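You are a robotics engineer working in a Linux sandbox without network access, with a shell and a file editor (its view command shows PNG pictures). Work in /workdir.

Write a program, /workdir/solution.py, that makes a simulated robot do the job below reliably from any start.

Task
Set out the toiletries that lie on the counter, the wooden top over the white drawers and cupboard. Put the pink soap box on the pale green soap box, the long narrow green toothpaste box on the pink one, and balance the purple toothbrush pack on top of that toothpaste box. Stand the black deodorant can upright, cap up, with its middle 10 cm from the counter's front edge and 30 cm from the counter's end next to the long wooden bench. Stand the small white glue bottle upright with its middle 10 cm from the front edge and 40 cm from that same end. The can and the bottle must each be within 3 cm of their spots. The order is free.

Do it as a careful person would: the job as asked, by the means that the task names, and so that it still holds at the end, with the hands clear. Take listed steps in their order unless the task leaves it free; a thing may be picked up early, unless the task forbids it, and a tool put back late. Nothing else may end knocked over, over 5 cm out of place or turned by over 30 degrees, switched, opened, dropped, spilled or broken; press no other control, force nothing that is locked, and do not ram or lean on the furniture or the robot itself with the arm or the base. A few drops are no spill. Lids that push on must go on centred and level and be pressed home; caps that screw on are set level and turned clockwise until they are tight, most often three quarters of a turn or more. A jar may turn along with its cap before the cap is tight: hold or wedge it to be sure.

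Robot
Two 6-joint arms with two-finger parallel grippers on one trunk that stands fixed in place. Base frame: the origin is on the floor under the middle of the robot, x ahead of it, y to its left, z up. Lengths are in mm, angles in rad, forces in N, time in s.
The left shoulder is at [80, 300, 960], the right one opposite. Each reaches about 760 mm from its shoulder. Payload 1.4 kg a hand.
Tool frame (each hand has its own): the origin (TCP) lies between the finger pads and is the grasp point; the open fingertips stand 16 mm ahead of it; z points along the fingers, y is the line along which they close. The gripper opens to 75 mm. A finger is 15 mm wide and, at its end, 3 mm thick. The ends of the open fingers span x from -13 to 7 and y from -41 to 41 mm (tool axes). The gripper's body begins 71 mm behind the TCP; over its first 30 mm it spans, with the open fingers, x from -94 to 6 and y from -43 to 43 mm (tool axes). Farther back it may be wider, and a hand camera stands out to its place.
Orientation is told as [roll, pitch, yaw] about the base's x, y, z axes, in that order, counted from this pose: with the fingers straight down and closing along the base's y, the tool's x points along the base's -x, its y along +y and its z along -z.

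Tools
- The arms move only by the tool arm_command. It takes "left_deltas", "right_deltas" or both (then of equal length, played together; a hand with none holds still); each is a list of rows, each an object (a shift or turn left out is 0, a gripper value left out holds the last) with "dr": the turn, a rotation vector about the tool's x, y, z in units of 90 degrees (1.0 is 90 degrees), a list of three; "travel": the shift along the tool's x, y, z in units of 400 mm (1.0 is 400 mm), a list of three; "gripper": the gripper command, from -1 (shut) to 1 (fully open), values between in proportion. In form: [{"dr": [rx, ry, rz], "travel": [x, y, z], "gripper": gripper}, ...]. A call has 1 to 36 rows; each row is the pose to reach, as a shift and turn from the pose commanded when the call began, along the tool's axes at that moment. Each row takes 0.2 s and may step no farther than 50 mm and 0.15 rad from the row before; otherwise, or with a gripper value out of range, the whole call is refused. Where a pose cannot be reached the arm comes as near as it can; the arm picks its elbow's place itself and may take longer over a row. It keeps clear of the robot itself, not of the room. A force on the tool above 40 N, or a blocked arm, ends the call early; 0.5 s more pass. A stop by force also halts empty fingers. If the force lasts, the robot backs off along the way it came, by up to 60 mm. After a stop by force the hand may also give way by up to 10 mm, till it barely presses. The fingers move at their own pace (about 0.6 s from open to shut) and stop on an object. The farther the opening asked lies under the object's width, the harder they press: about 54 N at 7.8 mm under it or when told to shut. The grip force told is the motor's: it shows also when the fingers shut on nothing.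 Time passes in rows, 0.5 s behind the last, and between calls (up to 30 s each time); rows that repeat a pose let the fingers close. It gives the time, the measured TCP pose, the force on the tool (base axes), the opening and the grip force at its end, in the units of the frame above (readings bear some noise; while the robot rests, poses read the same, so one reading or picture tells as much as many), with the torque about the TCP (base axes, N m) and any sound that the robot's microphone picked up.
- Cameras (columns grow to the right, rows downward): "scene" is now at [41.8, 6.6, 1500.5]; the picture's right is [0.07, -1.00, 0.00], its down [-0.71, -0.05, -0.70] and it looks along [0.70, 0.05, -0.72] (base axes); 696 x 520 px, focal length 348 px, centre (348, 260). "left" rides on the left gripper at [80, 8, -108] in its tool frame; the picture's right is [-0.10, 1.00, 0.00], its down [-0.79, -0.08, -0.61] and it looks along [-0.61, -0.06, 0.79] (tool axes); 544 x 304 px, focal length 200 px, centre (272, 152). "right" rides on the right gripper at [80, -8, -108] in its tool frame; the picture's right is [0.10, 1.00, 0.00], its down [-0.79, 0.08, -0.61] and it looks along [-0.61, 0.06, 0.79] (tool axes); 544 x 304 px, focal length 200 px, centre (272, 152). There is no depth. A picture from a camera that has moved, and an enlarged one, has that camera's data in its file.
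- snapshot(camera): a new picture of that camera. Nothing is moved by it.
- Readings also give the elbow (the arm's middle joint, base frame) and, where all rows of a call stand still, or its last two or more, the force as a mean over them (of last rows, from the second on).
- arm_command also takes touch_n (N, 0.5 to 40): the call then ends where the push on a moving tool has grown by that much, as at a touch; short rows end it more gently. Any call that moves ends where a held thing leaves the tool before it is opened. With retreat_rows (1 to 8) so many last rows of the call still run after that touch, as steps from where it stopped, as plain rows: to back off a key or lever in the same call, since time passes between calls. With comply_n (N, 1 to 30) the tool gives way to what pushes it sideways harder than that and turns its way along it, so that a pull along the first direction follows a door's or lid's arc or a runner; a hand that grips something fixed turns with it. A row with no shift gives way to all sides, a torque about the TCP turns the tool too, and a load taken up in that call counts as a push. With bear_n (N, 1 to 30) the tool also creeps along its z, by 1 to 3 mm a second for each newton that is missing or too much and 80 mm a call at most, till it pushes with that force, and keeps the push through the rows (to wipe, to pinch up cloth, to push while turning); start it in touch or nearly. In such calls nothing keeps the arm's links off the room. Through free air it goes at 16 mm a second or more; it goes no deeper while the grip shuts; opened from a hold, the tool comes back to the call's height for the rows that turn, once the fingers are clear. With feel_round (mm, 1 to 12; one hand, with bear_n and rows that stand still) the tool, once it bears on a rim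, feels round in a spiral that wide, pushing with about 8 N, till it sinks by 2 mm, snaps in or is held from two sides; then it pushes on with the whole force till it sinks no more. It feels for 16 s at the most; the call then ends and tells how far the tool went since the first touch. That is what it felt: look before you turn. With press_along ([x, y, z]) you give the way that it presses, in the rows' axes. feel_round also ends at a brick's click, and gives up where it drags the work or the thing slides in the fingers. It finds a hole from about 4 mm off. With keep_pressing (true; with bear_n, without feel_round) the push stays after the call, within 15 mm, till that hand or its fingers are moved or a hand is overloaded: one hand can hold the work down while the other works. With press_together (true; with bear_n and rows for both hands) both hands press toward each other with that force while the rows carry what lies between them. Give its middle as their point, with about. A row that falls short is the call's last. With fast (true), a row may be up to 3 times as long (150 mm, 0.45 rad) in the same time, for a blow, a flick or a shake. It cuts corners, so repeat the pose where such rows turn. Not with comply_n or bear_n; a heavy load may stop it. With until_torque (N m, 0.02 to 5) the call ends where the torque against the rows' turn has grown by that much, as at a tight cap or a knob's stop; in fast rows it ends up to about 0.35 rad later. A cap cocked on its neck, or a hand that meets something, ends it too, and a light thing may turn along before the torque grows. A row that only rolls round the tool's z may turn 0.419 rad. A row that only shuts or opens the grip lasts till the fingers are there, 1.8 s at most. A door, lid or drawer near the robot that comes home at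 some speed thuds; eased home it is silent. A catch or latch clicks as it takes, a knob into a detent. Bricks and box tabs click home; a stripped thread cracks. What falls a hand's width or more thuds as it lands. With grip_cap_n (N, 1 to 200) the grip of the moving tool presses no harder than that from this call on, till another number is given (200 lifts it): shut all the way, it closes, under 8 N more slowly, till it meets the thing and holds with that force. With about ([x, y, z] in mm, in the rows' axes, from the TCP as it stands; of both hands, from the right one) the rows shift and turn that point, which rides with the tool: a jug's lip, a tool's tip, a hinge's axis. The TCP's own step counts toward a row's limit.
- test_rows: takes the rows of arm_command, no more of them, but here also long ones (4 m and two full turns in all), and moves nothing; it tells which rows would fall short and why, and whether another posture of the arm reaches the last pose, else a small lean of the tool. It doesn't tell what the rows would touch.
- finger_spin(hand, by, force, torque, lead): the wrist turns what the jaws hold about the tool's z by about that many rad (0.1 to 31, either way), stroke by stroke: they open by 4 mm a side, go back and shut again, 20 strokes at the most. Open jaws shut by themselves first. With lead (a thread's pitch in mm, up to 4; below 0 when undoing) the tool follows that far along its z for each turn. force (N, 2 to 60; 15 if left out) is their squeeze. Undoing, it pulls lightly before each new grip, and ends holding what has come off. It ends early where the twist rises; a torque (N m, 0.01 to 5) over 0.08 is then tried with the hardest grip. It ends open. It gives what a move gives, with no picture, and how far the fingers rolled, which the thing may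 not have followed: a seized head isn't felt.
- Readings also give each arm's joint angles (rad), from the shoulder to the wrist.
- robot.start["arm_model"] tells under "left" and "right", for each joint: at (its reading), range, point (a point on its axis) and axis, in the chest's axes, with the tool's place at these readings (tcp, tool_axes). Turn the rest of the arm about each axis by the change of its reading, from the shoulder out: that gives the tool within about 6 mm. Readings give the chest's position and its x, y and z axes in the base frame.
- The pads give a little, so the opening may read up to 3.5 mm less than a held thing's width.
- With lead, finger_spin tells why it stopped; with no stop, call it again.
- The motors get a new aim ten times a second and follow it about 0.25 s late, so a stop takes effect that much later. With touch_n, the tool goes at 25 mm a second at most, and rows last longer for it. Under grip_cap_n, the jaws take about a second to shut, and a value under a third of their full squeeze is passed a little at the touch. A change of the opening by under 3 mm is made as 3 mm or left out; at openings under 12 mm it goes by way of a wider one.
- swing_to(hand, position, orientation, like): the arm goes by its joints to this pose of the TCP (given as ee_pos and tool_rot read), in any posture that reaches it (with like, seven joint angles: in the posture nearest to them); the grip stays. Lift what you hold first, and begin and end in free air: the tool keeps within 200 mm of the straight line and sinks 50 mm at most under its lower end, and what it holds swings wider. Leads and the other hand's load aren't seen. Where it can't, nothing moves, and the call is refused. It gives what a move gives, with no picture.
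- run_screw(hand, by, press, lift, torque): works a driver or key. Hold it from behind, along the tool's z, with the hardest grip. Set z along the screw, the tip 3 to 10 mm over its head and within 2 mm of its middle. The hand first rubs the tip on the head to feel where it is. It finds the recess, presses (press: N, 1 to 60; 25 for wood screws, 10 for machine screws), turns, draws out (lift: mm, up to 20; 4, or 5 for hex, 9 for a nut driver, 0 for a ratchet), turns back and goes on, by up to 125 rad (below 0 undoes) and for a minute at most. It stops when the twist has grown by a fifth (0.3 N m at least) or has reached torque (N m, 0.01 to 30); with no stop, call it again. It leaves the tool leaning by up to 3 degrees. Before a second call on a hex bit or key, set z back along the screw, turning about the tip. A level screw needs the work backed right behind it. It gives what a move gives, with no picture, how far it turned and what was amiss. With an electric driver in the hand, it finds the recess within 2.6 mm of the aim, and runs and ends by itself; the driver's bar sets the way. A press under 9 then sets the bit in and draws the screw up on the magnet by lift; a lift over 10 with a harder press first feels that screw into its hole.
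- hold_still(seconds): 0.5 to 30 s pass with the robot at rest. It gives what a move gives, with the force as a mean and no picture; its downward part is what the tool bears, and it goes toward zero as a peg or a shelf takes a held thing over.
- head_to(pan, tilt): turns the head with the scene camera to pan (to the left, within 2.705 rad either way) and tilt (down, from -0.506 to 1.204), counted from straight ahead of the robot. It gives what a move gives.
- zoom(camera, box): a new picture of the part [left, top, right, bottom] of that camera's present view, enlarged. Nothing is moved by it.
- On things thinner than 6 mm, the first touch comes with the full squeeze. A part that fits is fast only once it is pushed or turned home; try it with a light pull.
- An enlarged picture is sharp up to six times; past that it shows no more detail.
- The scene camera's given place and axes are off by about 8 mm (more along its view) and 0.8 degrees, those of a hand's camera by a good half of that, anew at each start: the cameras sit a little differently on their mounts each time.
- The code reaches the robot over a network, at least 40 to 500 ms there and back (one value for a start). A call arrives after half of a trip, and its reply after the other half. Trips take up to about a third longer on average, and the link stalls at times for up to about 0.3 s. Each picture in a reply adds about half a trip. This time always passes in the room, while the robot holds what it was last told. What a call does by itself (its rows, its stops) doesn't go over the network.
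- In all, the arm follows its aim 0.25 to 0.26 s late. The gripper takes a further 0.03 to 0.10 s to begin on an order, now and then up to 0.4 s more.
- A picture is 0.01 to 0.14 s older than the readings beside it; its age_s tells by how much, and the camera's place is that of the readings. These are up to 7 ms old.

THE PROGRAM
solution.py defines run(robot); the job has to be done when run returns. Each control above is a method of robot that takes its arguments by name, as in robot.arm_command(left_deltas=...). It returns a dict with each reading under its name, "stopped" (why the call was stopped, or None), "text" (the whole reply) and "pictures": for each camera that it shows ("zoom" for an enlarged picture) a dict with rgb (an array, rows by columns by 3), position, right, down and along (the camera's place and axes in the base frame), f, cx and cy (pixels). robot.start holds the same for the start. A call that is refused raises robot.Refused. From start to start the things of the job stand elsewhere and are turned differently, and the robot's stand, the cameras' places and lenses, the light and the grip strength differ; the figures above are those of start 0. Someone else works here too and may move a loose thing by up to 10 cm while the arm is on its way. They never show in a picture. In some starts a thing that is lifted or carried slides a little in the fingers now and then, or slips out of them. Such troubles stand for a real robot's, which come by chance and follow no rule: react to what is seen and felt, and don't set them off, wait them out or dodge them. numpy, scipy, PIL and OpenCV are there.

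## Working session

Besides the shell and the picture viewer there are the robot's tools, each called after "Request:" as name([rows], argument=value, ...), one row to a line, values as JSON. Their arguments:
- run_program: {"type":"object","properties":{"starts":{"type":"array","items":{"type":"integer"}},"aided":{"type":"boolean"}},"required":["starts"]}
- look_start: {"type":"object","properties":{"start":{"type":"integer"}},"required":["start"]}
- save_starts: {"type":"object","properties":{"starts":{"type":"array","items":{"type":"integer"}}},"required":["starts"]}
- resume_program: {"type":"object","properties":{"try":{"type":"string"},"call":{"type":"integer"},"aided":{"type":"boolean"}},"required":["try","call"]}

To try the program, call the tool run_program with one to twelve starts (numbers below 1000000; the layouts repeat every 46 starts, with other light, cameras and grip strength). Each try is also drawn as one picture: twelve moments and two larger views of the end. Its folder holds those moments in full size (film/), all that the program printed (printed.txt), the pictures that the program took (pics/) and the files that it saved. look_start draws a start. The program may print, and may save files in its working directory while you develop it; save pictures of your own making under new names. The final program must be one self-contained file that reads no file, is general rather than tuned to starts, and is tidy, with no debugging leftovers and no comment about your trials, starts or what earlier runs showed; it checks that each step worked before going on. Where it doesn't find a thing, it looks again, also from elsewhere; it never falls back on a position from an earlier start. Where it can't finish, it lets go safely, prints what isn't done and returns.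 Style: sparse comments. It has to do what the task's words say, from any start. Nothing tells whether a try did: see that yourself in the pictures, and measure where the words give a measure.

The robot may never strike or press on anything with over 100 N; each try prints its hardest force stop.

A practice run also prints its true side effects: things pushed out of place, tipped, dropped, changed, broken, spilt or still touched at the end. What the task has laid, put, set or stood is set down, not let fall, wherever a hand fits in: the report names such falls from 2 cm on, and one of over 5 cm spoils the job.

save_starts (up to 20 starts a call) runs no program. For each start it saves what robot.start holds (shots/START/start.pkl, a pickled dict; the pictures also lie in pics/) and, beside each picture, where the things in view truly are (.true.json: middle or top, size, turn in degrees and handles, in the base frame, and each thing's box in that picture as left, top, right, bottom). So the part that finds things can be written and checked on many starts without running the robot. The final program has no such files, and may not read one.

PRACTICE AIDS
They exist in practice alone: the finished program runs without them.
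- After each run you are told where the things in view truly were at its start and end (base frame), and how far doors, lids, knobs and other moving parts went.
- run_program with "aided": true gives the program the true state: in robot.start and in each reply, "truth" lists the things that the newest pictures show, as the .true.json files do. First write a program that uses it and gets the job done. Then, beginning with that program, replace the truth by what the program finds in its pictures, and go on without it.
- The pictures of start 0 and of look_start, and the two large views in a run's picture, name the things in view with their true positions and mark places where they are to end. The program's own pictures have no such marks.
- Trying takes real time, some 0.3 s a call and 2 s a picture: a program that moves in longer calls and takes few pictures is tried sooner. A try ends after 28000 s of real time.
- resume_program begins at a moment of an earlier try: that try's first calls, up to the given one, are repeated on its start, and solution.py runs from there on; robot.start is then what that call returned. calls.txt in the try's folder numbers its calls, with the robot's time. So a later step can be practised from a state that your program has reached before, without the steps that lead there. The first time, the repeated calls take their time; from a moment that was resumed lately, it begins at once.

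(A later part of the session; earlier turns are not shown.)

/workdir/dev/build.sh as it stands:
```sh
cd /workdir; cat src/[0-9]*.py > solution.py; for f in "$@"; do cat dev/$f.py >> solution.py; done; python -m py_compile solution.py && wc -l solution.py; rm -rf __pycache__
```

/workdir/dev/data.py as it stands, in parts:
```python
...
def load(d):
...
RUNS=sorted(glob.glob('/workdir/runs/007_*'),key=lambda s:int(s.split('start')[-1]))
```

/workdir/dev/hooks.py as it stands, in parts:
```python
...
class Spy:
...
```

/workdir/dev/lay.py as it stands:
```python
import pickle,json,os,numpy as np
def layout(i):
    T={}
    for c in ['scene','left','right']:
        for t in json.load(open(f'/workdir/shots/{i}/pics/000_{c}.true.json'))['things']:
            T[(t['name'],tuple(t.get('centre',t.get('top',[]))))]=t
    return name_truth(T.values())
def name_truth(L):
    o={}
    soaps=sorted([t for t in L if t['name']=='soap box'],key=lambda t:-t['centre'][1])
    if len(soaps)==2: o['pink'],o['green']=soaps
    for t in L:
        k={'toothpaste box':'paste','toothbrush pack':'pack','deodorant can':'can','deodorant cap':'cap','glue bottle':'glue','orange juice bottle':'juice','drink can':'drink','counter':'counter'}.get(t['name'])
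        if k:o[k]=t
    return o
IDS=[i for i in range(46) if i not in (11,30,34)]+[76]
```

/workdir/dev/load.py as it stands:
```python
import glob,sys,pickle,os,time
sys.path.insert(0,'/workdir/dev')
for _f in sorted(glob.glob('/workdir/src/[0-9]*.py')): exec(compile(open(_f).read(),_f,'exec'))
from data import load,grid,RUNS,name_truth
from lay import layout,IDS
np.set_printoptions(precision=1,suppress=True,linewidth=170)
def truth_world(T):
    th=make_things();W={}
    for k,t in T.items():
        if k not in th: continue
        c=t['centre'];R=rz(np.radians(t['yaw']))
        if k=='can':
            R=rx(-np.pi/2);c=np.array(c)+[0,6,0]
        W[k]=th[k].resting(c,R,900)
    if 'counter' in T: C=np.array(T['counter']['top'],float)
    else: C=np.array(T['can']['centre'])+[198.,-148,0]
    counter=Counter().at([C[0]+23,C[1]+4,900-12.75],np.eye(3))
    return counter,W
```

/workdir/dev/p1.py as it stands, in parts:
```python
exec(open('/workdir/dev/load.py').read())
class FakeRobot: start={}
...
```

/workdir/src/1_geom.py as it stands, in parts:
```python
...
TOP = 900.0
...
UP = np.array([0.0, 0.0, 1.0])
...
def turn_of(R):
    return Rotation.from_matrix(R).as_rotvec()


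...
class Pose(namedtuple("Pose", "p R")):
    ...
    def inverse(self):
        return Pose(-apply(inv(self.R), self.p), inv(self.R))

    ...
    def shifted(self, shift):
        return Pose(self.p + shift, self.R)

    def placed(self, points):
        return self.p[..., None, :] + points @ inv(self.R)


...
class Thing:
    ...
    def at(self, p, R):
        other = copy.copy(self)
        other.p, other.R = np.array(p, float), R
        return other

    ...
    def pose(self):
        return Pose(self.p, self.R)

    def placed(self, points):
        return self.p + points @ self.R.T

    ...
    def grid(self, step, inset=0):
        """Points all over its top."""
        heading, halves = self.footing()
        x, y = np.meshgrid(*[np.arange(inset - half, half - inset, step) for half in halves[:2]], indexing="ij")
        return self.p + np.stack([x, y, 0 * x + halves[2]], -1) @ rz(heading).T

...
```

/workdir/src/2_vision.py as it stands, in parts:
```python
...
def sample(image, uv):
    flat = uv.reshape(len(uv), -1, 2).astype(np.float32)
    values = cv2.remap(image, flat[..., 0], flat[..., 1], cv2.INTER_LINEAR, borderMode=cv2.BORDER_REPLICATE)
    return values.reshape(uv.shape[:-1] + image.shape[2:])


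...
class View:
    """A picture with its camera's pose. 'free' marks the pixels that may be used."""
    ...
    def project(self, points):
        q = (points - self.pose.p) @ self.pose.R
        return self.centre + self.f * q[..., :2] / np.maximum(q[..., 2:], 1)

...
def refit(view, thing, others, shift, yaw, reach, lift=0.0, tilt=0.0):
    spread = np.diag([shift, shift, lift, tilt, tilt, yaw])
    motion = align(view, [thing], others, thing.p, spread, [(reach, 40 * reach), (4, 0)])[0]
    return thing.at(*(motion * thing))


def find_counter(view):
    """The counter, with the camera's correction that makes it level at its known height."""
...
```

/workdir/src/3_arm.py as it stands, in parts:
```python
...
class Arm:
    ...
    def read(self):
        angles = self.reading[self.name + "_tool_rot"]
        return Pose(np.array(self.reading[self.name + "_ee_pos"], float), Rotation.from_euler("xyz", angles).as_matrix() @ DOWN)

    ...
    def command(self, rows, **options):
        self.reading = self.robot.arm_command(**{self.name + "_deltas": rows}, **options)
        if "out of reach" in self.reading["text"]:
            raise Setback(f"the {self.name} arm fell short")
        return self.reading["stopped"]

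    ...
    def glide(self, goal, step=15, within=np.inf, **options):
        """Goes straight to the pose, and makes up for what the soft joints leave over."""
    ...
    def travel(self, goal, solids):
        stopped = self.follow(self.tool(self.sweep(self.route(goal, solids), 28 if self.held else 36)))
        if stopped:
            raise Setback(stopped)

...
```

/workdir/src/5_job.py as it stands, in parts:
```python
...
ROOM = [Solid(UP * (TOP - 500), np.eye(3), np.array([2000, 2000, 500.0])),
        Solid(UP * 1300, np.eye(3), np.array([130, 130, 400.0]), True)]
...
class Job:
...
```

```bash
cd /workdir && wc -l src/*; head -75 runs/009_start13/printed.txt | cut -c1-190
```

```text
  271 src/1_geom.py
  291 src/2_vision.py
  213 src/3_arm.py
  194 src/4_plan.py
  313 src/5_job.py
 1282 total
[18] survey green:0.94[ 383.9 -151.8  915.5] can:0.88[415.3 234.6 924.5] paste:0.89[ 491.1 -324.7  917. ] pack:0.86[ 607.4 -158.8  907.5] pink:0.80[423.2  64.3 915.5] glue:0.78[532.  291.5 9
[18] FETCH pink right cost 5.0 tilt 47 lean 0 q [55 45 58 59 44 68] [ 2.5 -0.   6.6]
[21] look r d [-2.  -2.  -1.8 -1.8 -1.  -0.2] counter:0.99/62 green:0.98/76 can:0.96/51 paste:1.00/38 pack:0.94/24 pink:0.85/73 glue:0.81/41
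[25] look r d [ 0.  -0.1 -1.  -0.1  0.2 -0. ] counter:1.00/67 green:0.99/70 can:0.94/49 paste:1.00/37 pack:0.97/21 pink:0.91/77 glue:0.77/35
[26]   follow 7 {'touch_n': 20} left [-0.1 -0.6 -7.8] F [-2.9 -3.6 -2.5] [2.3 5.4 0.3]
[27]   follow 2 {'touch_n': 20} left [ 0.1 -0.5 -5.4] F [2.3 5.4 0.3] [-3.2 -3.9 -0.5]
[28]   follow 1 {'touch_n': 20} left [0.3 0.2 0. ] F [-3.2 -3.9 -0.5] [-4.1 -7.6 -0.7]
[29] look r d [ 1.3 -0.7  0.7  0.1  0.1 -0.1] counter:0.78/75 green:0.89/62 can:0.93/41 paste:1.00/31 pack:0.92/13 pink:0.86/67 glue:0.89/8
[30]   grip 63.1 15.4
[32] held pink moved [-1.2 -0.1  0.8] [-0.1 -0.1 -0.3] [ 0.9 63. ] w 63.1
[34] held pink moved [-0.   0.2 -0.3] [-0.  -0.3 -0.1] [ 1. 62.] w 63.1
[34] look r d [-5.6  4.4 -1.2  0.5  2.  -0.4] counter:1.00/46 green:1.00/50 pack:1.00/28 glue:0.88/4
[38] held pink moved [ 0.1  0.1 -0.1] [-0.  -0.  -0.1] [ 1. 63.] w 63.1
[38] look r d [-0.5 -0.9  0.3  0.2 -0.   0. ] counter:1.00/47 green:0.97/53 pack:1.00/28 glue:0.85/5
[39]   follow 6 {'touch_n': 15} left [-0.3 -0.3 -2.1] F [-2.  -0.1  0.3] [ 1.6  0.1 -0.3]
[43] survey green:0.92 can:0.88 paste:0.88 pack:0.86 glue:0.81 juice:0.62 drink:0.65 pink:0.86[ 1.1 -1.9  0. ]  
[43] FETCH can left cost 2.8 tilt 27 lean 0 q [-3 18 94 64 26 86] [ 1.1 -0.   9.9]
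[46] look l d [-7.3  1.4  1.9  2.3 -1.5  1.9] counter:1.00/60 green:0.96/15 can:1.00/54 paste:1.00/2 glue:0.90/81 pink:1.00/5
[49] look l d [ 0.1 -0.3 -0.6  0.1  0.2 -0.1] counter:1.00/56 green:0.87/15 can:1.00/60 paste:1.00/3 pack:1.00/3 glue:0.88/82 pink:0.25/4
[50]   follow 7 {'touch_n': 20} left [-2.2 -0.2 -1.3] F [-0.3  0.9  1.2] [1.6 0.1 0.7]
[51]   follow 1 {'touch_n': 20} left [0.4 0.1 2.4] F [1.6 0.1 0.7] [4.  0.8 1.3]
[52]   follow 1 {'touch_n': 20} left [1.2 0.9 2.5] F [4.  0.8 1.3] [-2.1  0.6 -0.5]
[53] look l d [ 0.  -0.2 -0.1  0.  -0.1 -0.2] counter:1.00/56 can:0.97/59 pack:1.00/3 glue:0.99/48
[54]   grip 47.4 38.8
[56] held can moved [ 0.1  0.1 -1.1] [-0.2  0.  -0.4] [ 1. 44.] w 47.4
[58] held can moved [ 0.1  0.1 -0.2] [ 0.  -0.1 -0.1] [ 1. 44.] w 47.4
[58] look l d [-4.8 -3.9  4.1 -3.  -3.6 -0.8] counter:1.00/51 glue:0.93/29
[61] held can moved [-0.1  0.2 -0.2] [-0.1 -0.2 -0.2] [ 1. 43.] w 47.4
[61] look l d [ 0.2 -1.9  0.1  0.1  0.1 -0.5] counter:1.00/32 glue:0.86/46
[62]   follow 6 {'touch_n': 15} left [-0.6 -0.6 -2.9] F [-1.8  0.8 -0.2] [ 0.  -0.1  3.3]
[66] survey green:0.92 paste:0.89 pack:0.86 glue:0.73 juice:0.60 drink:0.65 pink:0.86 can:0.95  
[66] FETCH glue left cost 5.4 tilt 29 lean 0 q [ -2  36  64  56 -12 -22] [-2.1 -1.2 -7.5]
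[69] look l d [ 9.4  2.  -2.   1.7  2.   2.5] counter:0.90/43 glue:0.93/41 can:0.96/60
[73] look l d [-0.4  0.2  0.4  0.1  0.2  0.1] counter:1.00/26 can:0.92/82
[74]   follow 7 {'touch_n': 20} left [ -1.3  -0.1 -12.8] F [-0.8 -0.6 -1.8] [-0.2 -0.1  1. ]
[75]   follow 3 {'touch_n': 20} left [ 0.2 -0.3 -0.7] F [-0.2 -0.1  1. ] [-0.4 -0.5  1.2]
[76] look l d [ 0.  -0.2 -0.1 -0.3  0.   0. ] counter:1.00/23 can:0.90/30
[77]   grip 33.5 13.3
[79] held glue moved [ 0.2  0.3 -1.3] [-0.  -0.8 -0.1] [ 0.7 29. ] w 33.5
[81] held glue moved [-0.2 -0.   0.1] [ 0.1 -0.6 -0.3] [ 1. 30.] w 33.5
[81] look l d [-2.  -2.3  0.8 -0.8  0.1 -0.2] counter:1.00/30 pack:1.00/28 can:1.00/82
[84] held glue moved [ 0.4  0.  -0.1] [ 0.2 -0.1 -0.3] [ 0.9 29. ] w 33.5
[84] look l d [ 0.4 -0.1 -0.5  0.   0.  -0.1] counter:1.00/30 pack:1.00/28 can:0.98/101
[85]   follow 5 {'touch_n': 15} left [-1.7  0.6 -2.3] F [ 1.3 -0.4 -0.1] [ 1.9 -0.7  2. ]
[90] survey green:0.92 paste:0.89 pack:0.86 juice:0.62 drink:0.65 pink:0.86 can:0.95 glue:0.75  
[90] FETCH paste right cost 5.7 tilt 26 lean 4 q [ 0 32 74 67 24 89] [1.5 0.3 9.3]
[93] look r d [ 1.9 -2.6  4.1  0.6 -0.7  0.4] counter:1.00/82 paste:1.00/86 pack:1.00/4
[96] look r d [ 5.3 -4.2  2.4  1.7  0.8 -1.7] counter:0.96/80 paste:0.32/73 pack:0.75/11
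Trying again: the toothpaste box is no longer where it was
[99] survey green:0.92 pack:0.86 juice:0.60 drink:0.66 pink:0.86 can:0.95 glue:0.75 paste:0.86[-45.6  68.2   0. ]  
[99] FETCH paste right cost 5.3 tilt 30 lean 0 q [  0  25  86  67 -29 -93] [-7.2  0.   6.3]
[102] look r d [-7.3  7.8 -3.7 -2.7 -0.5  1.6] counter:1.00/56 green:0.89/29 pack:0.99/39 pink:0.93/34 glue:1.00/5 paste:0.99/65
[105] look r d [-0.5  1.1  0.3 -0.   0.   0.3] counter:0.99/61 green:0.83/25 pack:0.95/37 pink:0.88/29 glue:1.00/6 paste:0.99/81
[106]   follow 7 {'touch_n': 20} left [-1.2  2.   0.9] F [ 0.2 -0.5  1.9] [-0.3 -0.8  1.8]
[107]   follow 1 {'touch_n': 20} left [ 0.5 -1.4  1.5] F [-0.3 -0.8  1.8] [ 0.6 -1.   0.6]
[108]   follow 1 {'touch_n': 20} left [ 0.6 -0.2  2.4] F [ 0.6 -1.   0.6] [-0.6  0.4 -0.7]
[109] look r d [ 0.  -0.7 -0.5 -0.1 -0.  -0. ] counter:1.00/55 green:0.84/8 pack:1.00/33 pink:0.98/8 glue:1.00/2 paste:0.99/85
[110]   grip 38.9 17.9
[112] held paste moved [-1.5  0.   0.9] [-0.1 -0.5  0. ] [ 1. 69.] w 38.9
[114] held paste moved [ 0.  -0.3 -0.5] [ 0.4 -0.1  0. ] [ 1. 70.] w 38.9
[114] look r d [ 1.3 -2.2 -1.9 -0.  -0.2 -0.6] counter:1.00/41 green:1.00/1 pack:1.00/23 pink:0.98/43 glue:0.99/3
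[117] held paste moved [ 0.2 -0.1  0.2] [ 0.1  0.2 -0. ] [ 1. 70.] w 38.9
[117] look r d [ 0.1 -0.5 -0.4 -0.   0.1 -0. ] counter:1.00/42 green:0.58/7 pack:0.99/27 pink:0.97/34 glue:1.00/4
[118]   follow 6 {'touch_n': 15} left [-0.4  0.2 -1.8] F [ 3.5 -0.7  0.4] [ 3.6 -0.1  2.7]
[122] survey green:0.92 pack:0.86 juice:0.62 drink:0.66 pink:0.75 can:0.94 glue:0.75 paste:0.89  
[122] FETCH pack right cost 6.0 tilt 47 lean 0 q [  6  47  59  39 -37 -41] [-2.   0.  12.6]
[125] look r d [ 1.8  3.7 -0.1  0.7  0.7  0. ] counter:0.98/64 pack:1.00/39 can:1.00/14 glue:0.89/29 paste:1.00/8
[129] look r d [-0.7 -0.9 -0.4 -0.1  0.  -0.2] counter:0.98/59 pack:0.89/46 can:1.00/14 glue:0.93/30
[132] look r d [-0.7 -0.2 -0.2  0.   0.   0.1] counter:0.99/59 pack:0.92/46 can:1.00/14 glue:0.94/30
[133]   follow 4 {'touch_n': 20} left [ -2.4   1.8 -11.2] F [-5.7  0.1 -1.3] [-2.4 -0.4  1.8]
[134]   follow 2 {'touch_n': 20} left [ -5.   -2.4 -10.4] F [-2.4 -0.4  1.8] [-7.4 -0.5  1.4]
[135]   follow 2 {'touch_n': 20} left [-4.6 -4.8 -9.4] F [-7.4 -0.5  1.4] [-9.7 -0.9  2.9]
[136] look r d [ 0.2 -0.3  1.7  0.2 -0.2 -0. ] counter:0.98/60 pack:0.89/50 can:1.00/15 glue:0.91/31
[137]   grip 0.0 44.0
Trying again: the grip on the toothbrush pack is wrong
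```

View /workdir/runs/009_start13/film.png

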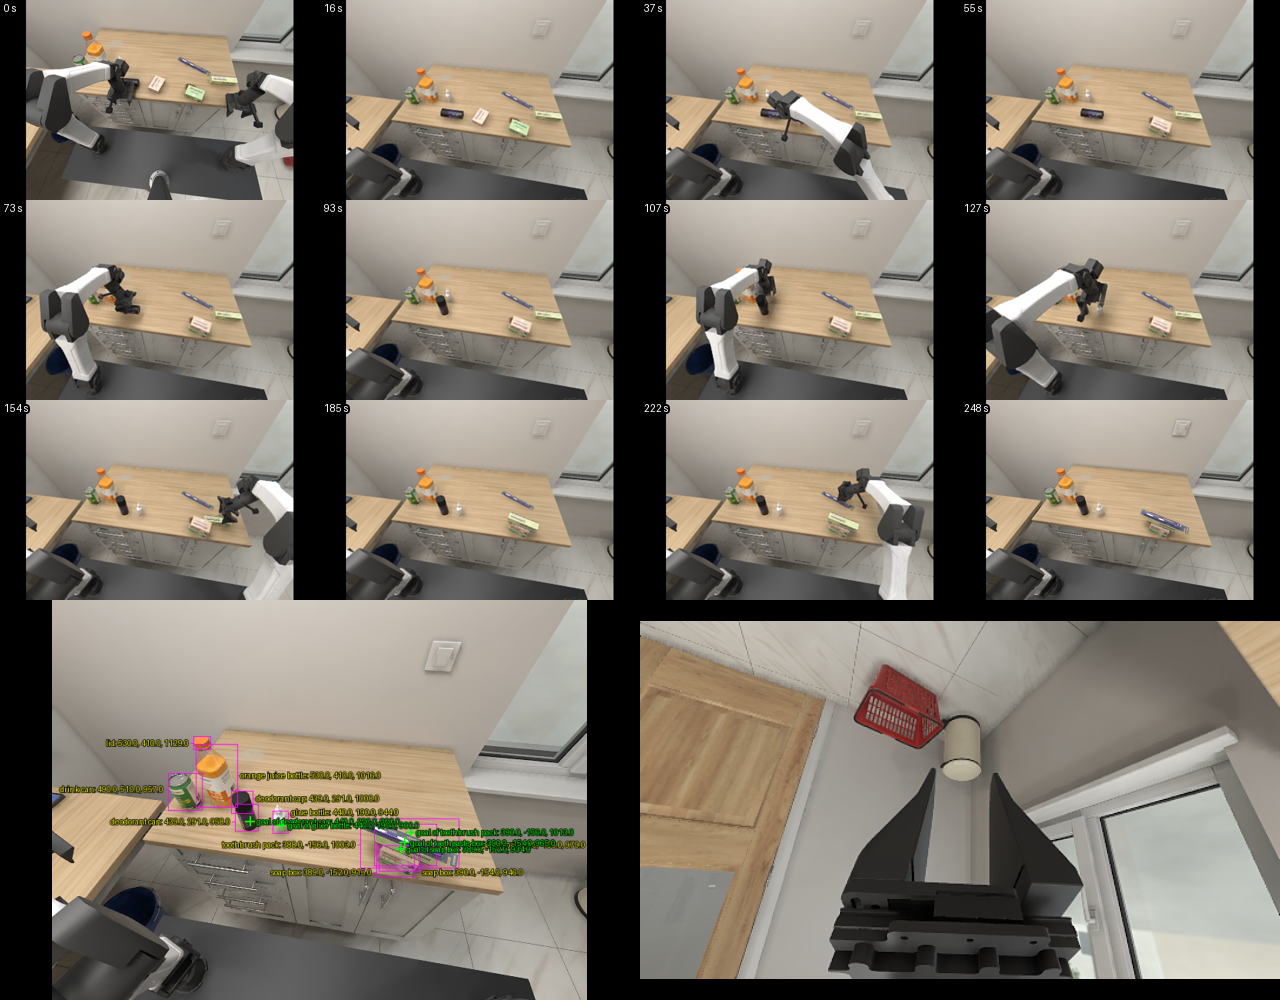

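```bash
cd /workdir && python - <<'E'
import pickle,numpy as np,cv2,glob
np.set_printoptions(precision=1,suppress=True,linewidth=170)
d='runs/009_start13/'
L=pickle.load(open(d+'log.pkl','rb'))
for i in list(range(123,138))+list(range(148,157)):
    n,k,r=L[i]
    if 'right_ee_pos' in r: print(i+1,k,r['time_s'],r['right_ee_pos'],np.degrees(r['right_joint angles'])[[0,1,3,4,5,6]],r['right_wrist_force'])
print(L[134][2]['text'][:300])
ims=[cv2.imread(glob.glob(d+f'v{n}*')[0]) for n in ('132','136','155','158')]
cv2.imwrite('dev/a.jpg',cv2.resize(np.vstack([np.hstack(ims[:2]),np.hstack(ims[2:])]),None,fx=1.3,fy=1.3))
E
```

```text
124 {} 190.0 [595.1, -187.6, 974.6] [  3.6  42.   56.2  49.4  52.1 -43.9] [3.1, 0.1, 0.5]
126 {} 191.6 [605.7, -173.2, 947.9] [  5.1  43.8  59.9  42.   52.1 -43.8] [0.0, -0.6, 2.9]
127 {} 192.5 [605.5, -173.3, 938.7] [  5.3  44.6  59.9  42.   53.1 -43.5] [-4.5, -1.2, -1.0]
128 {} 193.3 [604.5, -172.6, 939.1] [  5.4  44.6  59.9  42.3  53.1 -43.4] [-6.3, 0.3, -2.0]
130 {} 194.5 [604.9, -172.3, 940.6] [  5.4  44.6  59.5  42.5  53.1 -43.4] [-0.1, -1.0, -0.6]
131 {} 195.4 [605.2, -172.1, 943.7] [  5.3  44.6  59.   43.   52.6 -43.5] [-5.7, 0.1, -1.3]
133 {'touch_n': 20} 197.3 [613.6, -165.0, 934.5] [  5.9  46.   59.3  39.7  52.6 -43.1] [-2.4, -0.4, 1.8]
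134 {'touch_n': 20} 198.6 [616.2, -160.8, 933.7] [  6.3  46.2  59.6  38.3  52.5 -42.8] [-7.4, -0.5, 1.4]
135 {'touch_n': 20} 199.7 [615.8, -158.4, 932.7] [  6.5  46.2  59.9  37.8  52.4 -42.4] [-9.7, -0.9, 2.9]
137 {'grip_cap_n': 15} 202.9 [616.7, -158.5, 932.8] [  6.4  46.1  60.1  37.3  52.4 -42.3] [-6.0, 0.4, 2.8]
138 {} 204.2 [617.9, -158.4, 933.2] [  6.5  46.4  59.5  37.6  52.4 -42.4] [2.7, -0.3, 5.6]
149 {} 222.5 [604.1, -172.2, 936.6] [  5.6  45.1  59.2  43.2  53.8 -43.3] [-9.1, -0.7, -3.2]
150 {} 223.5 [605.7, -170.9, 944.0] [  5.6  45.   58.   43.8  53.3 -43.6] [6.9, 0.4, 0.6]
152 {'touch_n': 20} 225.4 [612.4, -160.6, 937.2] [  6.6  45.8  58.9  40.2  53.4 -43. ] [-4.6, -1.0, 0.1]
153 {'touch_n': 20} 226.7 [609.9, -159.0, 926.1] [  6.9  46.6  59.4  40.2  53.9 -42.7] [-0.7, -1.2, 0.9]
154 {'touch_n': 20} 227.5 [610.1, -159.9, 921.5] [  6.8  47.4  58.7  40.7  53.9 -42.8] [-10.3, -0.8, -1.8]
156 {'grip_cap_n': 15} 229.9 [611.6, -159.6, 921.7] [  6.7  47.7  58.2  40.7  53.6 -42.7] [-4.1, 0.5, 0.2]
157 {} 231.8 [594.8, -185.1, 954.7] [  4.2  45.   54.3  51.3  52.9 -45.2] [6.6, 0.4, -1.6]
time_s: 199.7
left_ee_pos: [160.0, 525.1, 1083.1]
left_tool_rot: [-0.016, -0.552, 1.163]
left_wrist_force: [-0.1, -1.2, -0.6]
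left_ft_torque: [0.01, 0.0, 0.02]
left_gripper_width: 62.6
left_gripper_force: 0.1
left_joint angles: [-1.166, -0.356, 0.0, 1.745, 1.203, 1.553, -0.002]
left_elbow: [31.9, 23
```

View /workdir/dev/a.jpg

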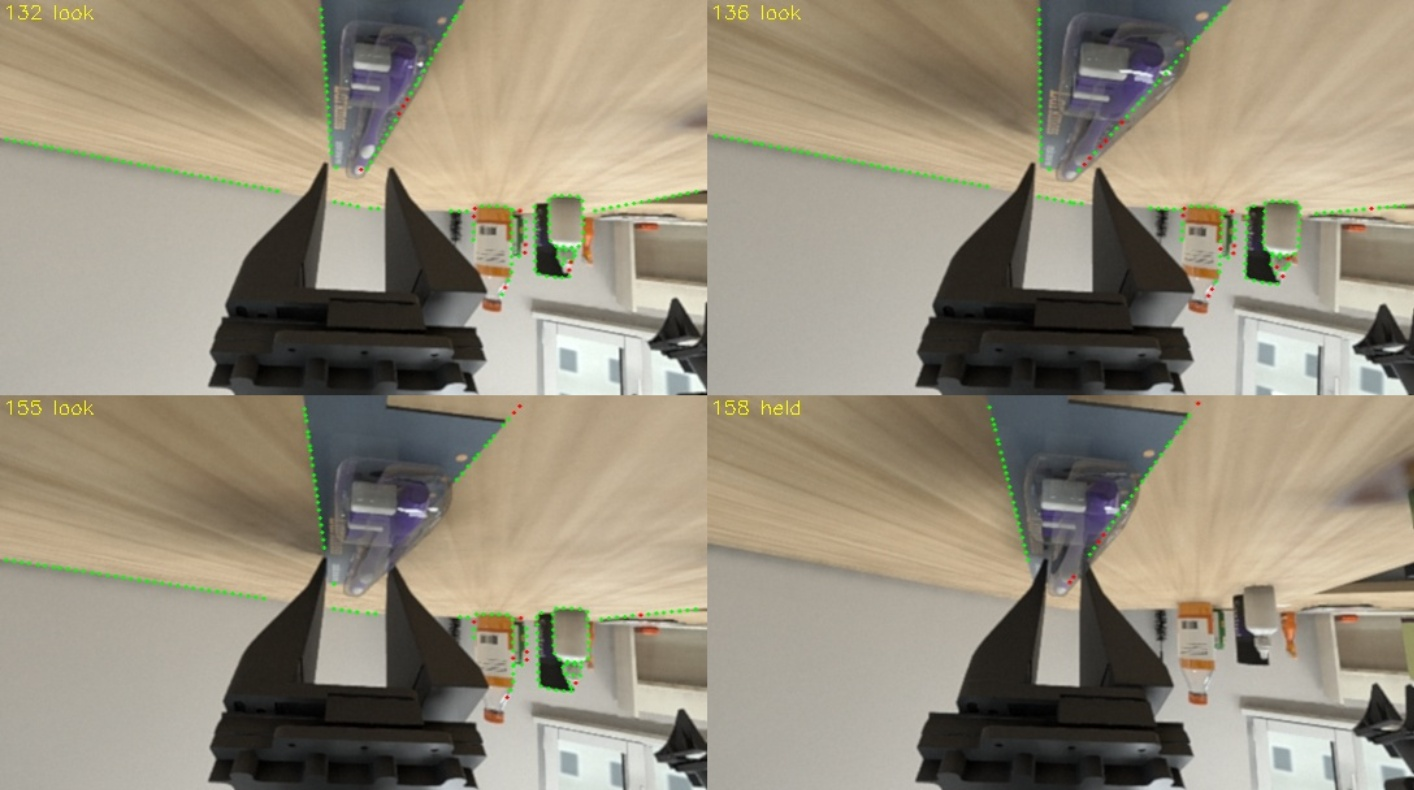

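```bash
cd /workdir && cat > dev/u6.py <<'E'
exec(open('/workdir/dev/load.py').read())
ims=[]
for r in RUNS:
    D=load(r);v=View(D['full']);c,fix=find_counter(v);tc,W=truth_world(D['T']);M=c.pose()*tc.pose().inverse()
    z=View(D['near']['pack']);z.pose=fix*z.pose;t=refit(z,W['pack'].at(*(M*W['pack'])),[],4,.03,16)
    x,y=np.meshgrid(np.arange(-125,125,.4),np.arange(30,-30,-.4));e=(z.pose.p-t.p)@t.R
    im=sample(D['near']['pack']['rgb'],z.project(t.placed(np.stack([x,y,0*x-6.5],-1))))
    for yy in(-18,0,18): im[int((30-yy)/.4),::6]=(255,0,0)
    for xx in range(-100,101,50): im[::6,int((xx+125)/.4)]=(255,0,0)
    cv2.putText(im,f'shift/mm height {-e[0]/e[2]:.2f} {-e[1]/e[2]:.2f}',(2,12),0,.45,(0,0,0));ims.append(im)
print(D['T']['pack']);grid(ims,2,'dev/a.jpg')
E
python dev/u6.py
cat > dev/x1.py <<'E'

def run(robot):
    robot = Spy(robot); job = Job(robot); arm = job.arms[1]
    hand = arm.pose()
    if hand.p[2] < TOP + 100: arm.glide(hand.shifted([-10, 0, TOP + 115 - hand.p[2]]), step=35)
    arm.travel(np.radians([-10, 36, 62, 39, -20, -30]), ROOM)
    def step(dz, n=1, hold=0, **k):
        a = arm.read(); d = a.R.T @ (UP * dz) / 400
        rows = [{"travel": (d * (i + 1) / n).tolist()} for i in range(n)]; t = arm.reading['time_s']
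        arm.command(rows + [rows[-1]] * hold, **k)
        print(dz, n, hold, k, arm.read().p - a.p, np.degrees(turn_of(arm.read().R @ a.R.T)), arm.reading['right_wrist_force'], round(arm.reading['time_s'] - t, 1))
    print(arm.read().p)
    step(0, 1, 3); step(30, 3); step(0, 1, 3)
    for i in range(6): step(-4)
    for i in range(5): step(4)
    for i in range(5): step(-4, touch_n=20)
    step(20, 2); step(-20, 4); step(0, 1, 5); step(20, 2); step(-20, 4, touch_n=20); step(0, 1, 5); step(20, 2); step(-20, 10); step(20, 2); step(-20, 1)
E
sh dev/build.sh hooks x1
```

```text
{'name': 'toothbrush pack', 'centre': [768.0, -273.0, 907.0], 'size': [236.0, 36.0, 15.0], 'yaw': 44.0, 'tilt': 0, 'foot_top_z': [900.0, 915.0]}
1376 solution.py
```

View /workdir/dev/a.jpg

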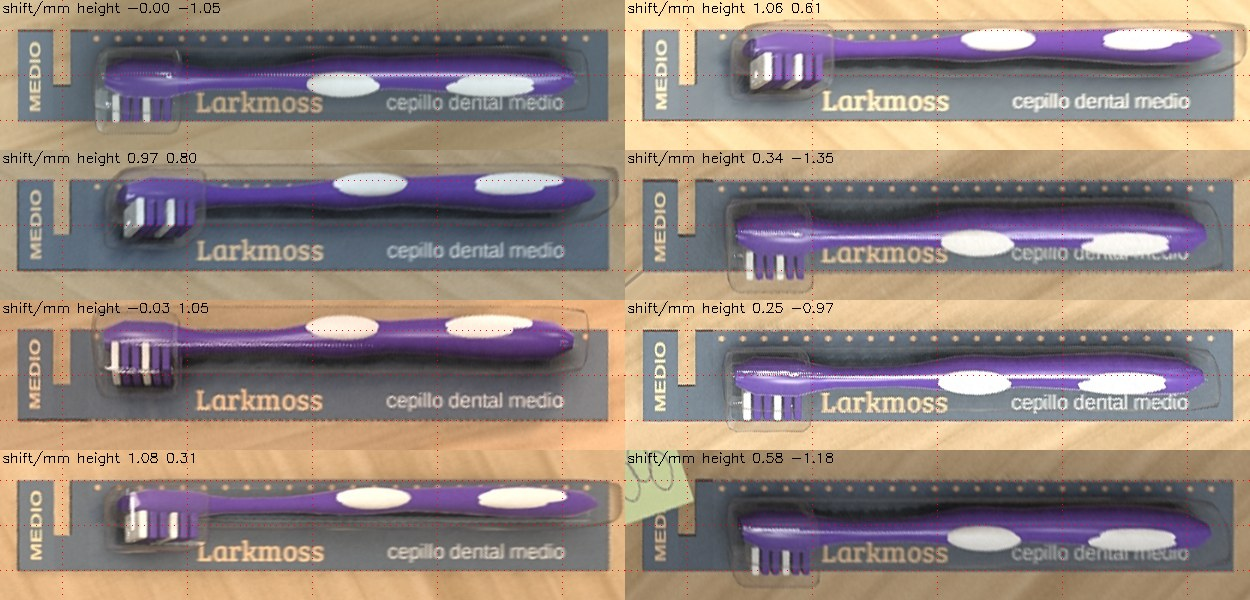

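Request:
run_program(starts=[13], aided=true)

```text
start 13: the program ran to its end; ended at 36 s after 31 calls; force stops 0; side effects: none; picture: runs/010_start13/film.png
truly, at the start (base frame, mm): soap box middle [428.0, 64.0, 915.0], turned -20.0 degrees; soap box middle [389.0, -152.0, 915.0], turned -110.0 degrees; toothpaste box middle [497.0, -325.0, 917.0], turned 90.0 degrees; toothbrush pack middle [613.0, -159.0, 907.0], turned 59.0 degrees; deodorant can middle [420.0, 228.0, 924.0], turned 180.0 degrees; counter top [618.0, 80.0, 900.0], turned 90.0 degrees; glue cap middle [536.0, 291.0, 993.0], turned 173.0 degrees; orange juice bottle middle [530.0, 410.0, 1016.0], turned -100.0 degrees; top drawer unit drawer middle [577.0, 380.0, 781.0], slid to 0.0 (shut 0.0, open 475.0); drink can middle [490.0, 510.0, 957.0], turned -100.0 degrees; lid middle [530.0, 410.0, 1129.0], turned -100.0 degrees; second drawer unit drawer middle [577.0, 380.0, 637.0], slid to 0.0 (shut 0.0, open 475.0); right stock cupboard door middle [377.0, -269.0, 511.0], turned to 0.0 degrees (shut 0.0, open 108.0); left stock cupboard door middle [377.0, 29.0, 511.0], turned to 0.0 degrees (shut 0.0, open 108.0)
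truly, at the end (base frame, mm): soap box middle [428.0, 64.0, 915.0], turned -20.0 degrees; soap box middle [389.0, -152.0, 915.0], turned -110.0 degrees; toothpaste box middle [497.0, -325.0, 917.0], turned 90.0 degrees; toothbrush pack middle [613.0, -159.0, 907.0], turned 59.0 degrees; deodorant can middle [420.0, 228.0, 924.0], turned 180.0 degrees; counter top [618.0, 80.0, 900.0], turned 90.0 degrees; glue cap middle [536.0, 291.0, 993.0], turned 173.0 degrees; orange juice bottle middle [530.0, 410.0, 1016.0], turned -100.0 degrees; top drawer unit drawer middle [577.0, 380.0, 781.0], slid to 0.0 (shut 0.0, open 475.0); drink can middle [490.0, 510.0, 957.0], turned -100.0 degrees; lid middle [530.0, 410.0, 1129.0], turned -100.0 degrees; second drawer unit drawer middle [577.0, 380.0, 637.0], slid to 0.0 (shut 0.0, open 475.0); left stock cupboard door middle [377.0, 29.0, 511.0], turned to 0.0 degrees (shut 0.0, open 108.0)
truly, parts that move: top drawer unit drawer slides from 0 (shut) to 475 (open) mm: 0 at the start, 0 to 0 on the way, 0 at the end; second drawer unit drawer slides from 0 (shut) to 475 (open) mm: 0 at the start, 0 to 0 on the way, 0 at the end; right stock cupboard door turns from 0 (shut) to 108 (open) degrees: 0 at the start, 0 to 0 on the way, 0 at the end; left stock cupboard door turns from 0 (shut) to 108 (open) degrees: 0 at the start, 0 to 0 on the way, 0 at the end
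[ 616.1 -363.7 1010. ]
0 1 3 {} [0.1 0.  0.4] [0. 0. 0.] [-5.8, 1.1, -3.0] 1.4
30 3 0 {} [ 0.1  0.4 31.8] [-0.2 -0.6  0.1] [-5.4, 1.0, -1.8] 1.3
0 1 3 {} [ 0.  -0.1  0. ] [0. 0. 0.] [-6.7, 1.7, -2.7] 1.4
-4 1 0 {} [ 0.1 -0.9 -5.6] [ 0.2  0.3 -0. ] [7.4, -0.8, 4.9] 0.9
-4 1 0 {} [ 0.1  1.5 -7. ] [0.1 0.4 0.2] [2.7, -0.6, 1.4] 0.9
-4 1 0 {} [ 0.8 -0.3 -4.9] [ 0.1  0.1 -0. ] [1.6, -0.6, 1.5] 0.9
-4 1 0 {} [ 0.1 -0.3 -5.9] [-0.   0.3  0. ] [9.7, -1.2, 3.0] 0.9
-4 1 0 {} [-0.1 -0.2 -6.2] [0.  0.3 0. ] [5.7, -0.3, 2.1] 0.8
-4 1 0 {} [ 0.7  0.4 -5. ] [-0. -0. -0.] [7.0, -1.4, 2.6] 0.9
4 1 0 {} [-0.6 -0.3 -0.3] [ 0.1  0.3 -0. ] [-1.5, 0.6, -2.5] 0.8
4 1 0 {} [1.  0.1 7.1] [-0.1 -0.5  0. ] [5.9, -1.4, 0.6] 0.9
4 1 0 {} [-0.7  0.1  5.4] [-0.  -0.1  0. ] [-3.0, 0.6, -2.5] 0.8
4 1 0 {} [-0.4  0.   6.7] [-0.  -0.3 -0. ] [-3.7, 0.2, -2.2] 0.9
4 1 0 {} [-0.2  0.1  6.7] [-0.1 -0.2  0. ] [-4.7, 1.6, -3.0] 0.9
-4 1 0 {'touch_n': 20} [0.5 0.1 0.3] [ 0.  -0.2 -0. ] [2.1, -0.4, 1.8] 0.8
-4 1 0 {'touch_n': 20} [-0.5  0.  -7.4] [0.1 0.6 0. ] [6.6, -1.6, 4.0] 0.9
-4 1 0 {'touch_n': 20} [ 0.1 -0.2 -7. ] [ 0.1  0.3 -0. ] [6.3, -1.8, 1.8] 0.8
-4 1 0 {'touch_n': 20} [ 1.2 -0.7 -3.6] [-0.  -0.1 -0.1] [4.2, -1.0, 3.3] 0.9
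-4 1 0 {'touch_n': 20} [-0.3  0.2 -7.2] [0.1 0.4 0.1] [5.2, -0.9, 1.3] 0.8
20 2 0 {} [-0.1 -0.2 29.3] [-0.2 -1.4  0. ] [-7.5, 2.7, -3.7] 1.1
-20 4 0 {} [ -0.6   0.2 -32.2] [ 0.3  1.7 -0. ] [7.5, -1.3, 2.4] 1.4
0 1 5 {} [ 0.1 -0.3  0. ] [0. 0. 0.] [6.7, -0.6, 2.5] 1.9
20 2 0 {} [-0.9  0.3 26. ] [-0.2 -1.1 -0.1] [-6.0, 1.0, -4.4] 1.0
-20 4 0 {'touch_n': 20} [  0.4   0.4 -25.3] [0.2 1.  0. ] [6.4, -1.5, 1.3] 1.5
0 1 5 {} [0. 0. 0.] [0. 0. 0.] [7.1, -1.5, 1.7] 1.8
20 2 0 {} [-2.2  0.  21.9] [-0.1 -0.6  0. ] [-8.0, 2.0, -4.9] 1.1
-20 10 0 {} [  2.7  -0.4 -20. ] [-0.   0.3 -0.1] [11.5, -2.3, 4.6] 2.7
20 2 0 {} [-0.9  0.5 27.5] [-0.1 -1.2  0.1] [-5.1, 1.1, -3.0] 1.0
-20 1 0 {} [ -0.6   0.6 -30.3] [ 0.2  1.7 -0.1] [8.1, -1.9, 2.2] 0.9
```

```bash
cd /workdir && cat $(ls -d runs/* | tail -1)/printed.txt
```

```text
[ 616.1 -363.7 1010. ]
0 1 3 {} [0.1 0.  0.4] [0. 0. 0.] [-5.8, 1.1, -3.0] 1.4
30 3 0 {} [ 0.1  0.4 31.8] [-0.2 -0.6  0.1] [-5.4, 1.0, -1.8] 1.3
0 1 3 {} [ 0.  -0.1  0. ] [0. 0. 0.] [-6.7, 1.7, -2.7] 1.4
-4 1 0 {} [ 0.1 -0.9 -5.6] [ 0.2  0.3 -0. ] [7.4, -0.8, 4.9] 0.9
-4 1 0 {} [ 0.1  1.5 -7. ] [0.1 0.4 0.2] [2.7, -0.6, 1.4] 0.9
-4 1 0 {} [ 0.8 -0.3 -4.9] [ 0.1  0.1 -0. ] [1.6, -0.6, 1.5] 0.9
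-4 1 0 {} [ 0.1 -0.3 -5.9] [-0.   0.3  0. ] [9.7, -1.2, 3.0] 0.9
-4 1 0 {} [-0.1 -0.2 -6.2] [0.  0.3 0. ] [5.7, -0.3, 2.1] 0.8
-4 1 0 {} [ 0.7  0.4 -5. ] [-0. -0. -0.] [7.0, -1.4, 2.6] 0.9
4 1 0 {} [-0.6 -0.3 -0.3] [ 0.1  0.3 -0. ] [-1.5, 0.6, -2.5] 0.8
4 1 0 {} [1.  0.1 7.1] [-0.1 -0.5  0. ] [5.9, -1.4, 0.6] 0.9
4 1 0 {} [-0.7  0.1  5.4] [-0.  -0.1  0. ] [-3.0, 0.6, -2.5] 0.8
4 1 0 {} [-0.4  0.   6.7] [-0.  -0.3 -0. ] [-3.7, 0.2, -2.2] 0.9
4 1 0 {} [-0.2  0.1  6.7] [-0.1 -0.2  0. ] [-4.7, 1.6, -3.0] 0.9
-4 1 0 {'touch_n': 20} [0.5 0.1 0.3] [ 0.  -0.2 -0. ] [2.1, -0.4, 1.8] 0.8
-4 1 0 {'touch_n': 20} [-0.5  0.  -7.4] [0.1 0.6 0. ] [6.6, -1.6, 4.0] 0.9
-4 1 0 {'touch_n': 20} [ 0.1 -0.2 -7. ] [ 0.1  0.3 -0. ] [6.3, -1.8, 1.8] 0.8
-4 1 0 {'touch_n': 20} [ 1.2 -0.7 -3.6] [-0.  -0.1 -0.1] [4.2, -1.0, 3.3] 0.9
-4 1 0 {'touch_n': 20} [-0.3  0.2 -7.2] [0.1 0.4 0.1] [5.2, -0.9, 1.3] 0.8
20 2 0 {} [-0.1 -0.2 29.3] [-0.2 -1.4  0. ] [-7.5, 2.7, -3.7] 1.1
-20 4 0 {} [ -0.6   0.2 -32.2] [ 0.3  1.7 -0. ] [7.5, -1.3, 2.4] 1.4
0 1 5 {} [ 0.1 -0.3  0. ] [0. 0. 0.] [6.7, -0.6, 2.5] 1.9
20 2 0 {} [-0.9  0.3 26. ] [-0.2 -1.1 -0.1] [-6.0, 1.0, -4.4] 1.0
-20 4 0 {'touch_n': 20} [  0.4   0.4 -25.3] [0.2 1.  0. ] [6.4, -1.5, 1.3] 1.5
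0 1 5 {} [0. 0. 0.] [0. 0. 0.] [7.1, -1.5, 1.7] 1.8
20 2 0 {} [-2.2  0.  21.9] [-0.1 -0.6  0. ] [-8.0, 2.0, -4.9] 1.1
-20 10 0 {} [  2.7  -0.4 -20. ] [-0.   0.3 -0.1] [11.5, -2.3, 4.6] 2.7
20 2 0 {} [-0.9  0.5 27.5] [-0.1 -1.2  0.1] [-5.1, 1.1, -3.0] 1.0
-20 1 0 {} [ -0.6   0.6 -30.3] [ 0.2  1.7 -0.1] [8.1, -1.9, 2.2] 0.9
```

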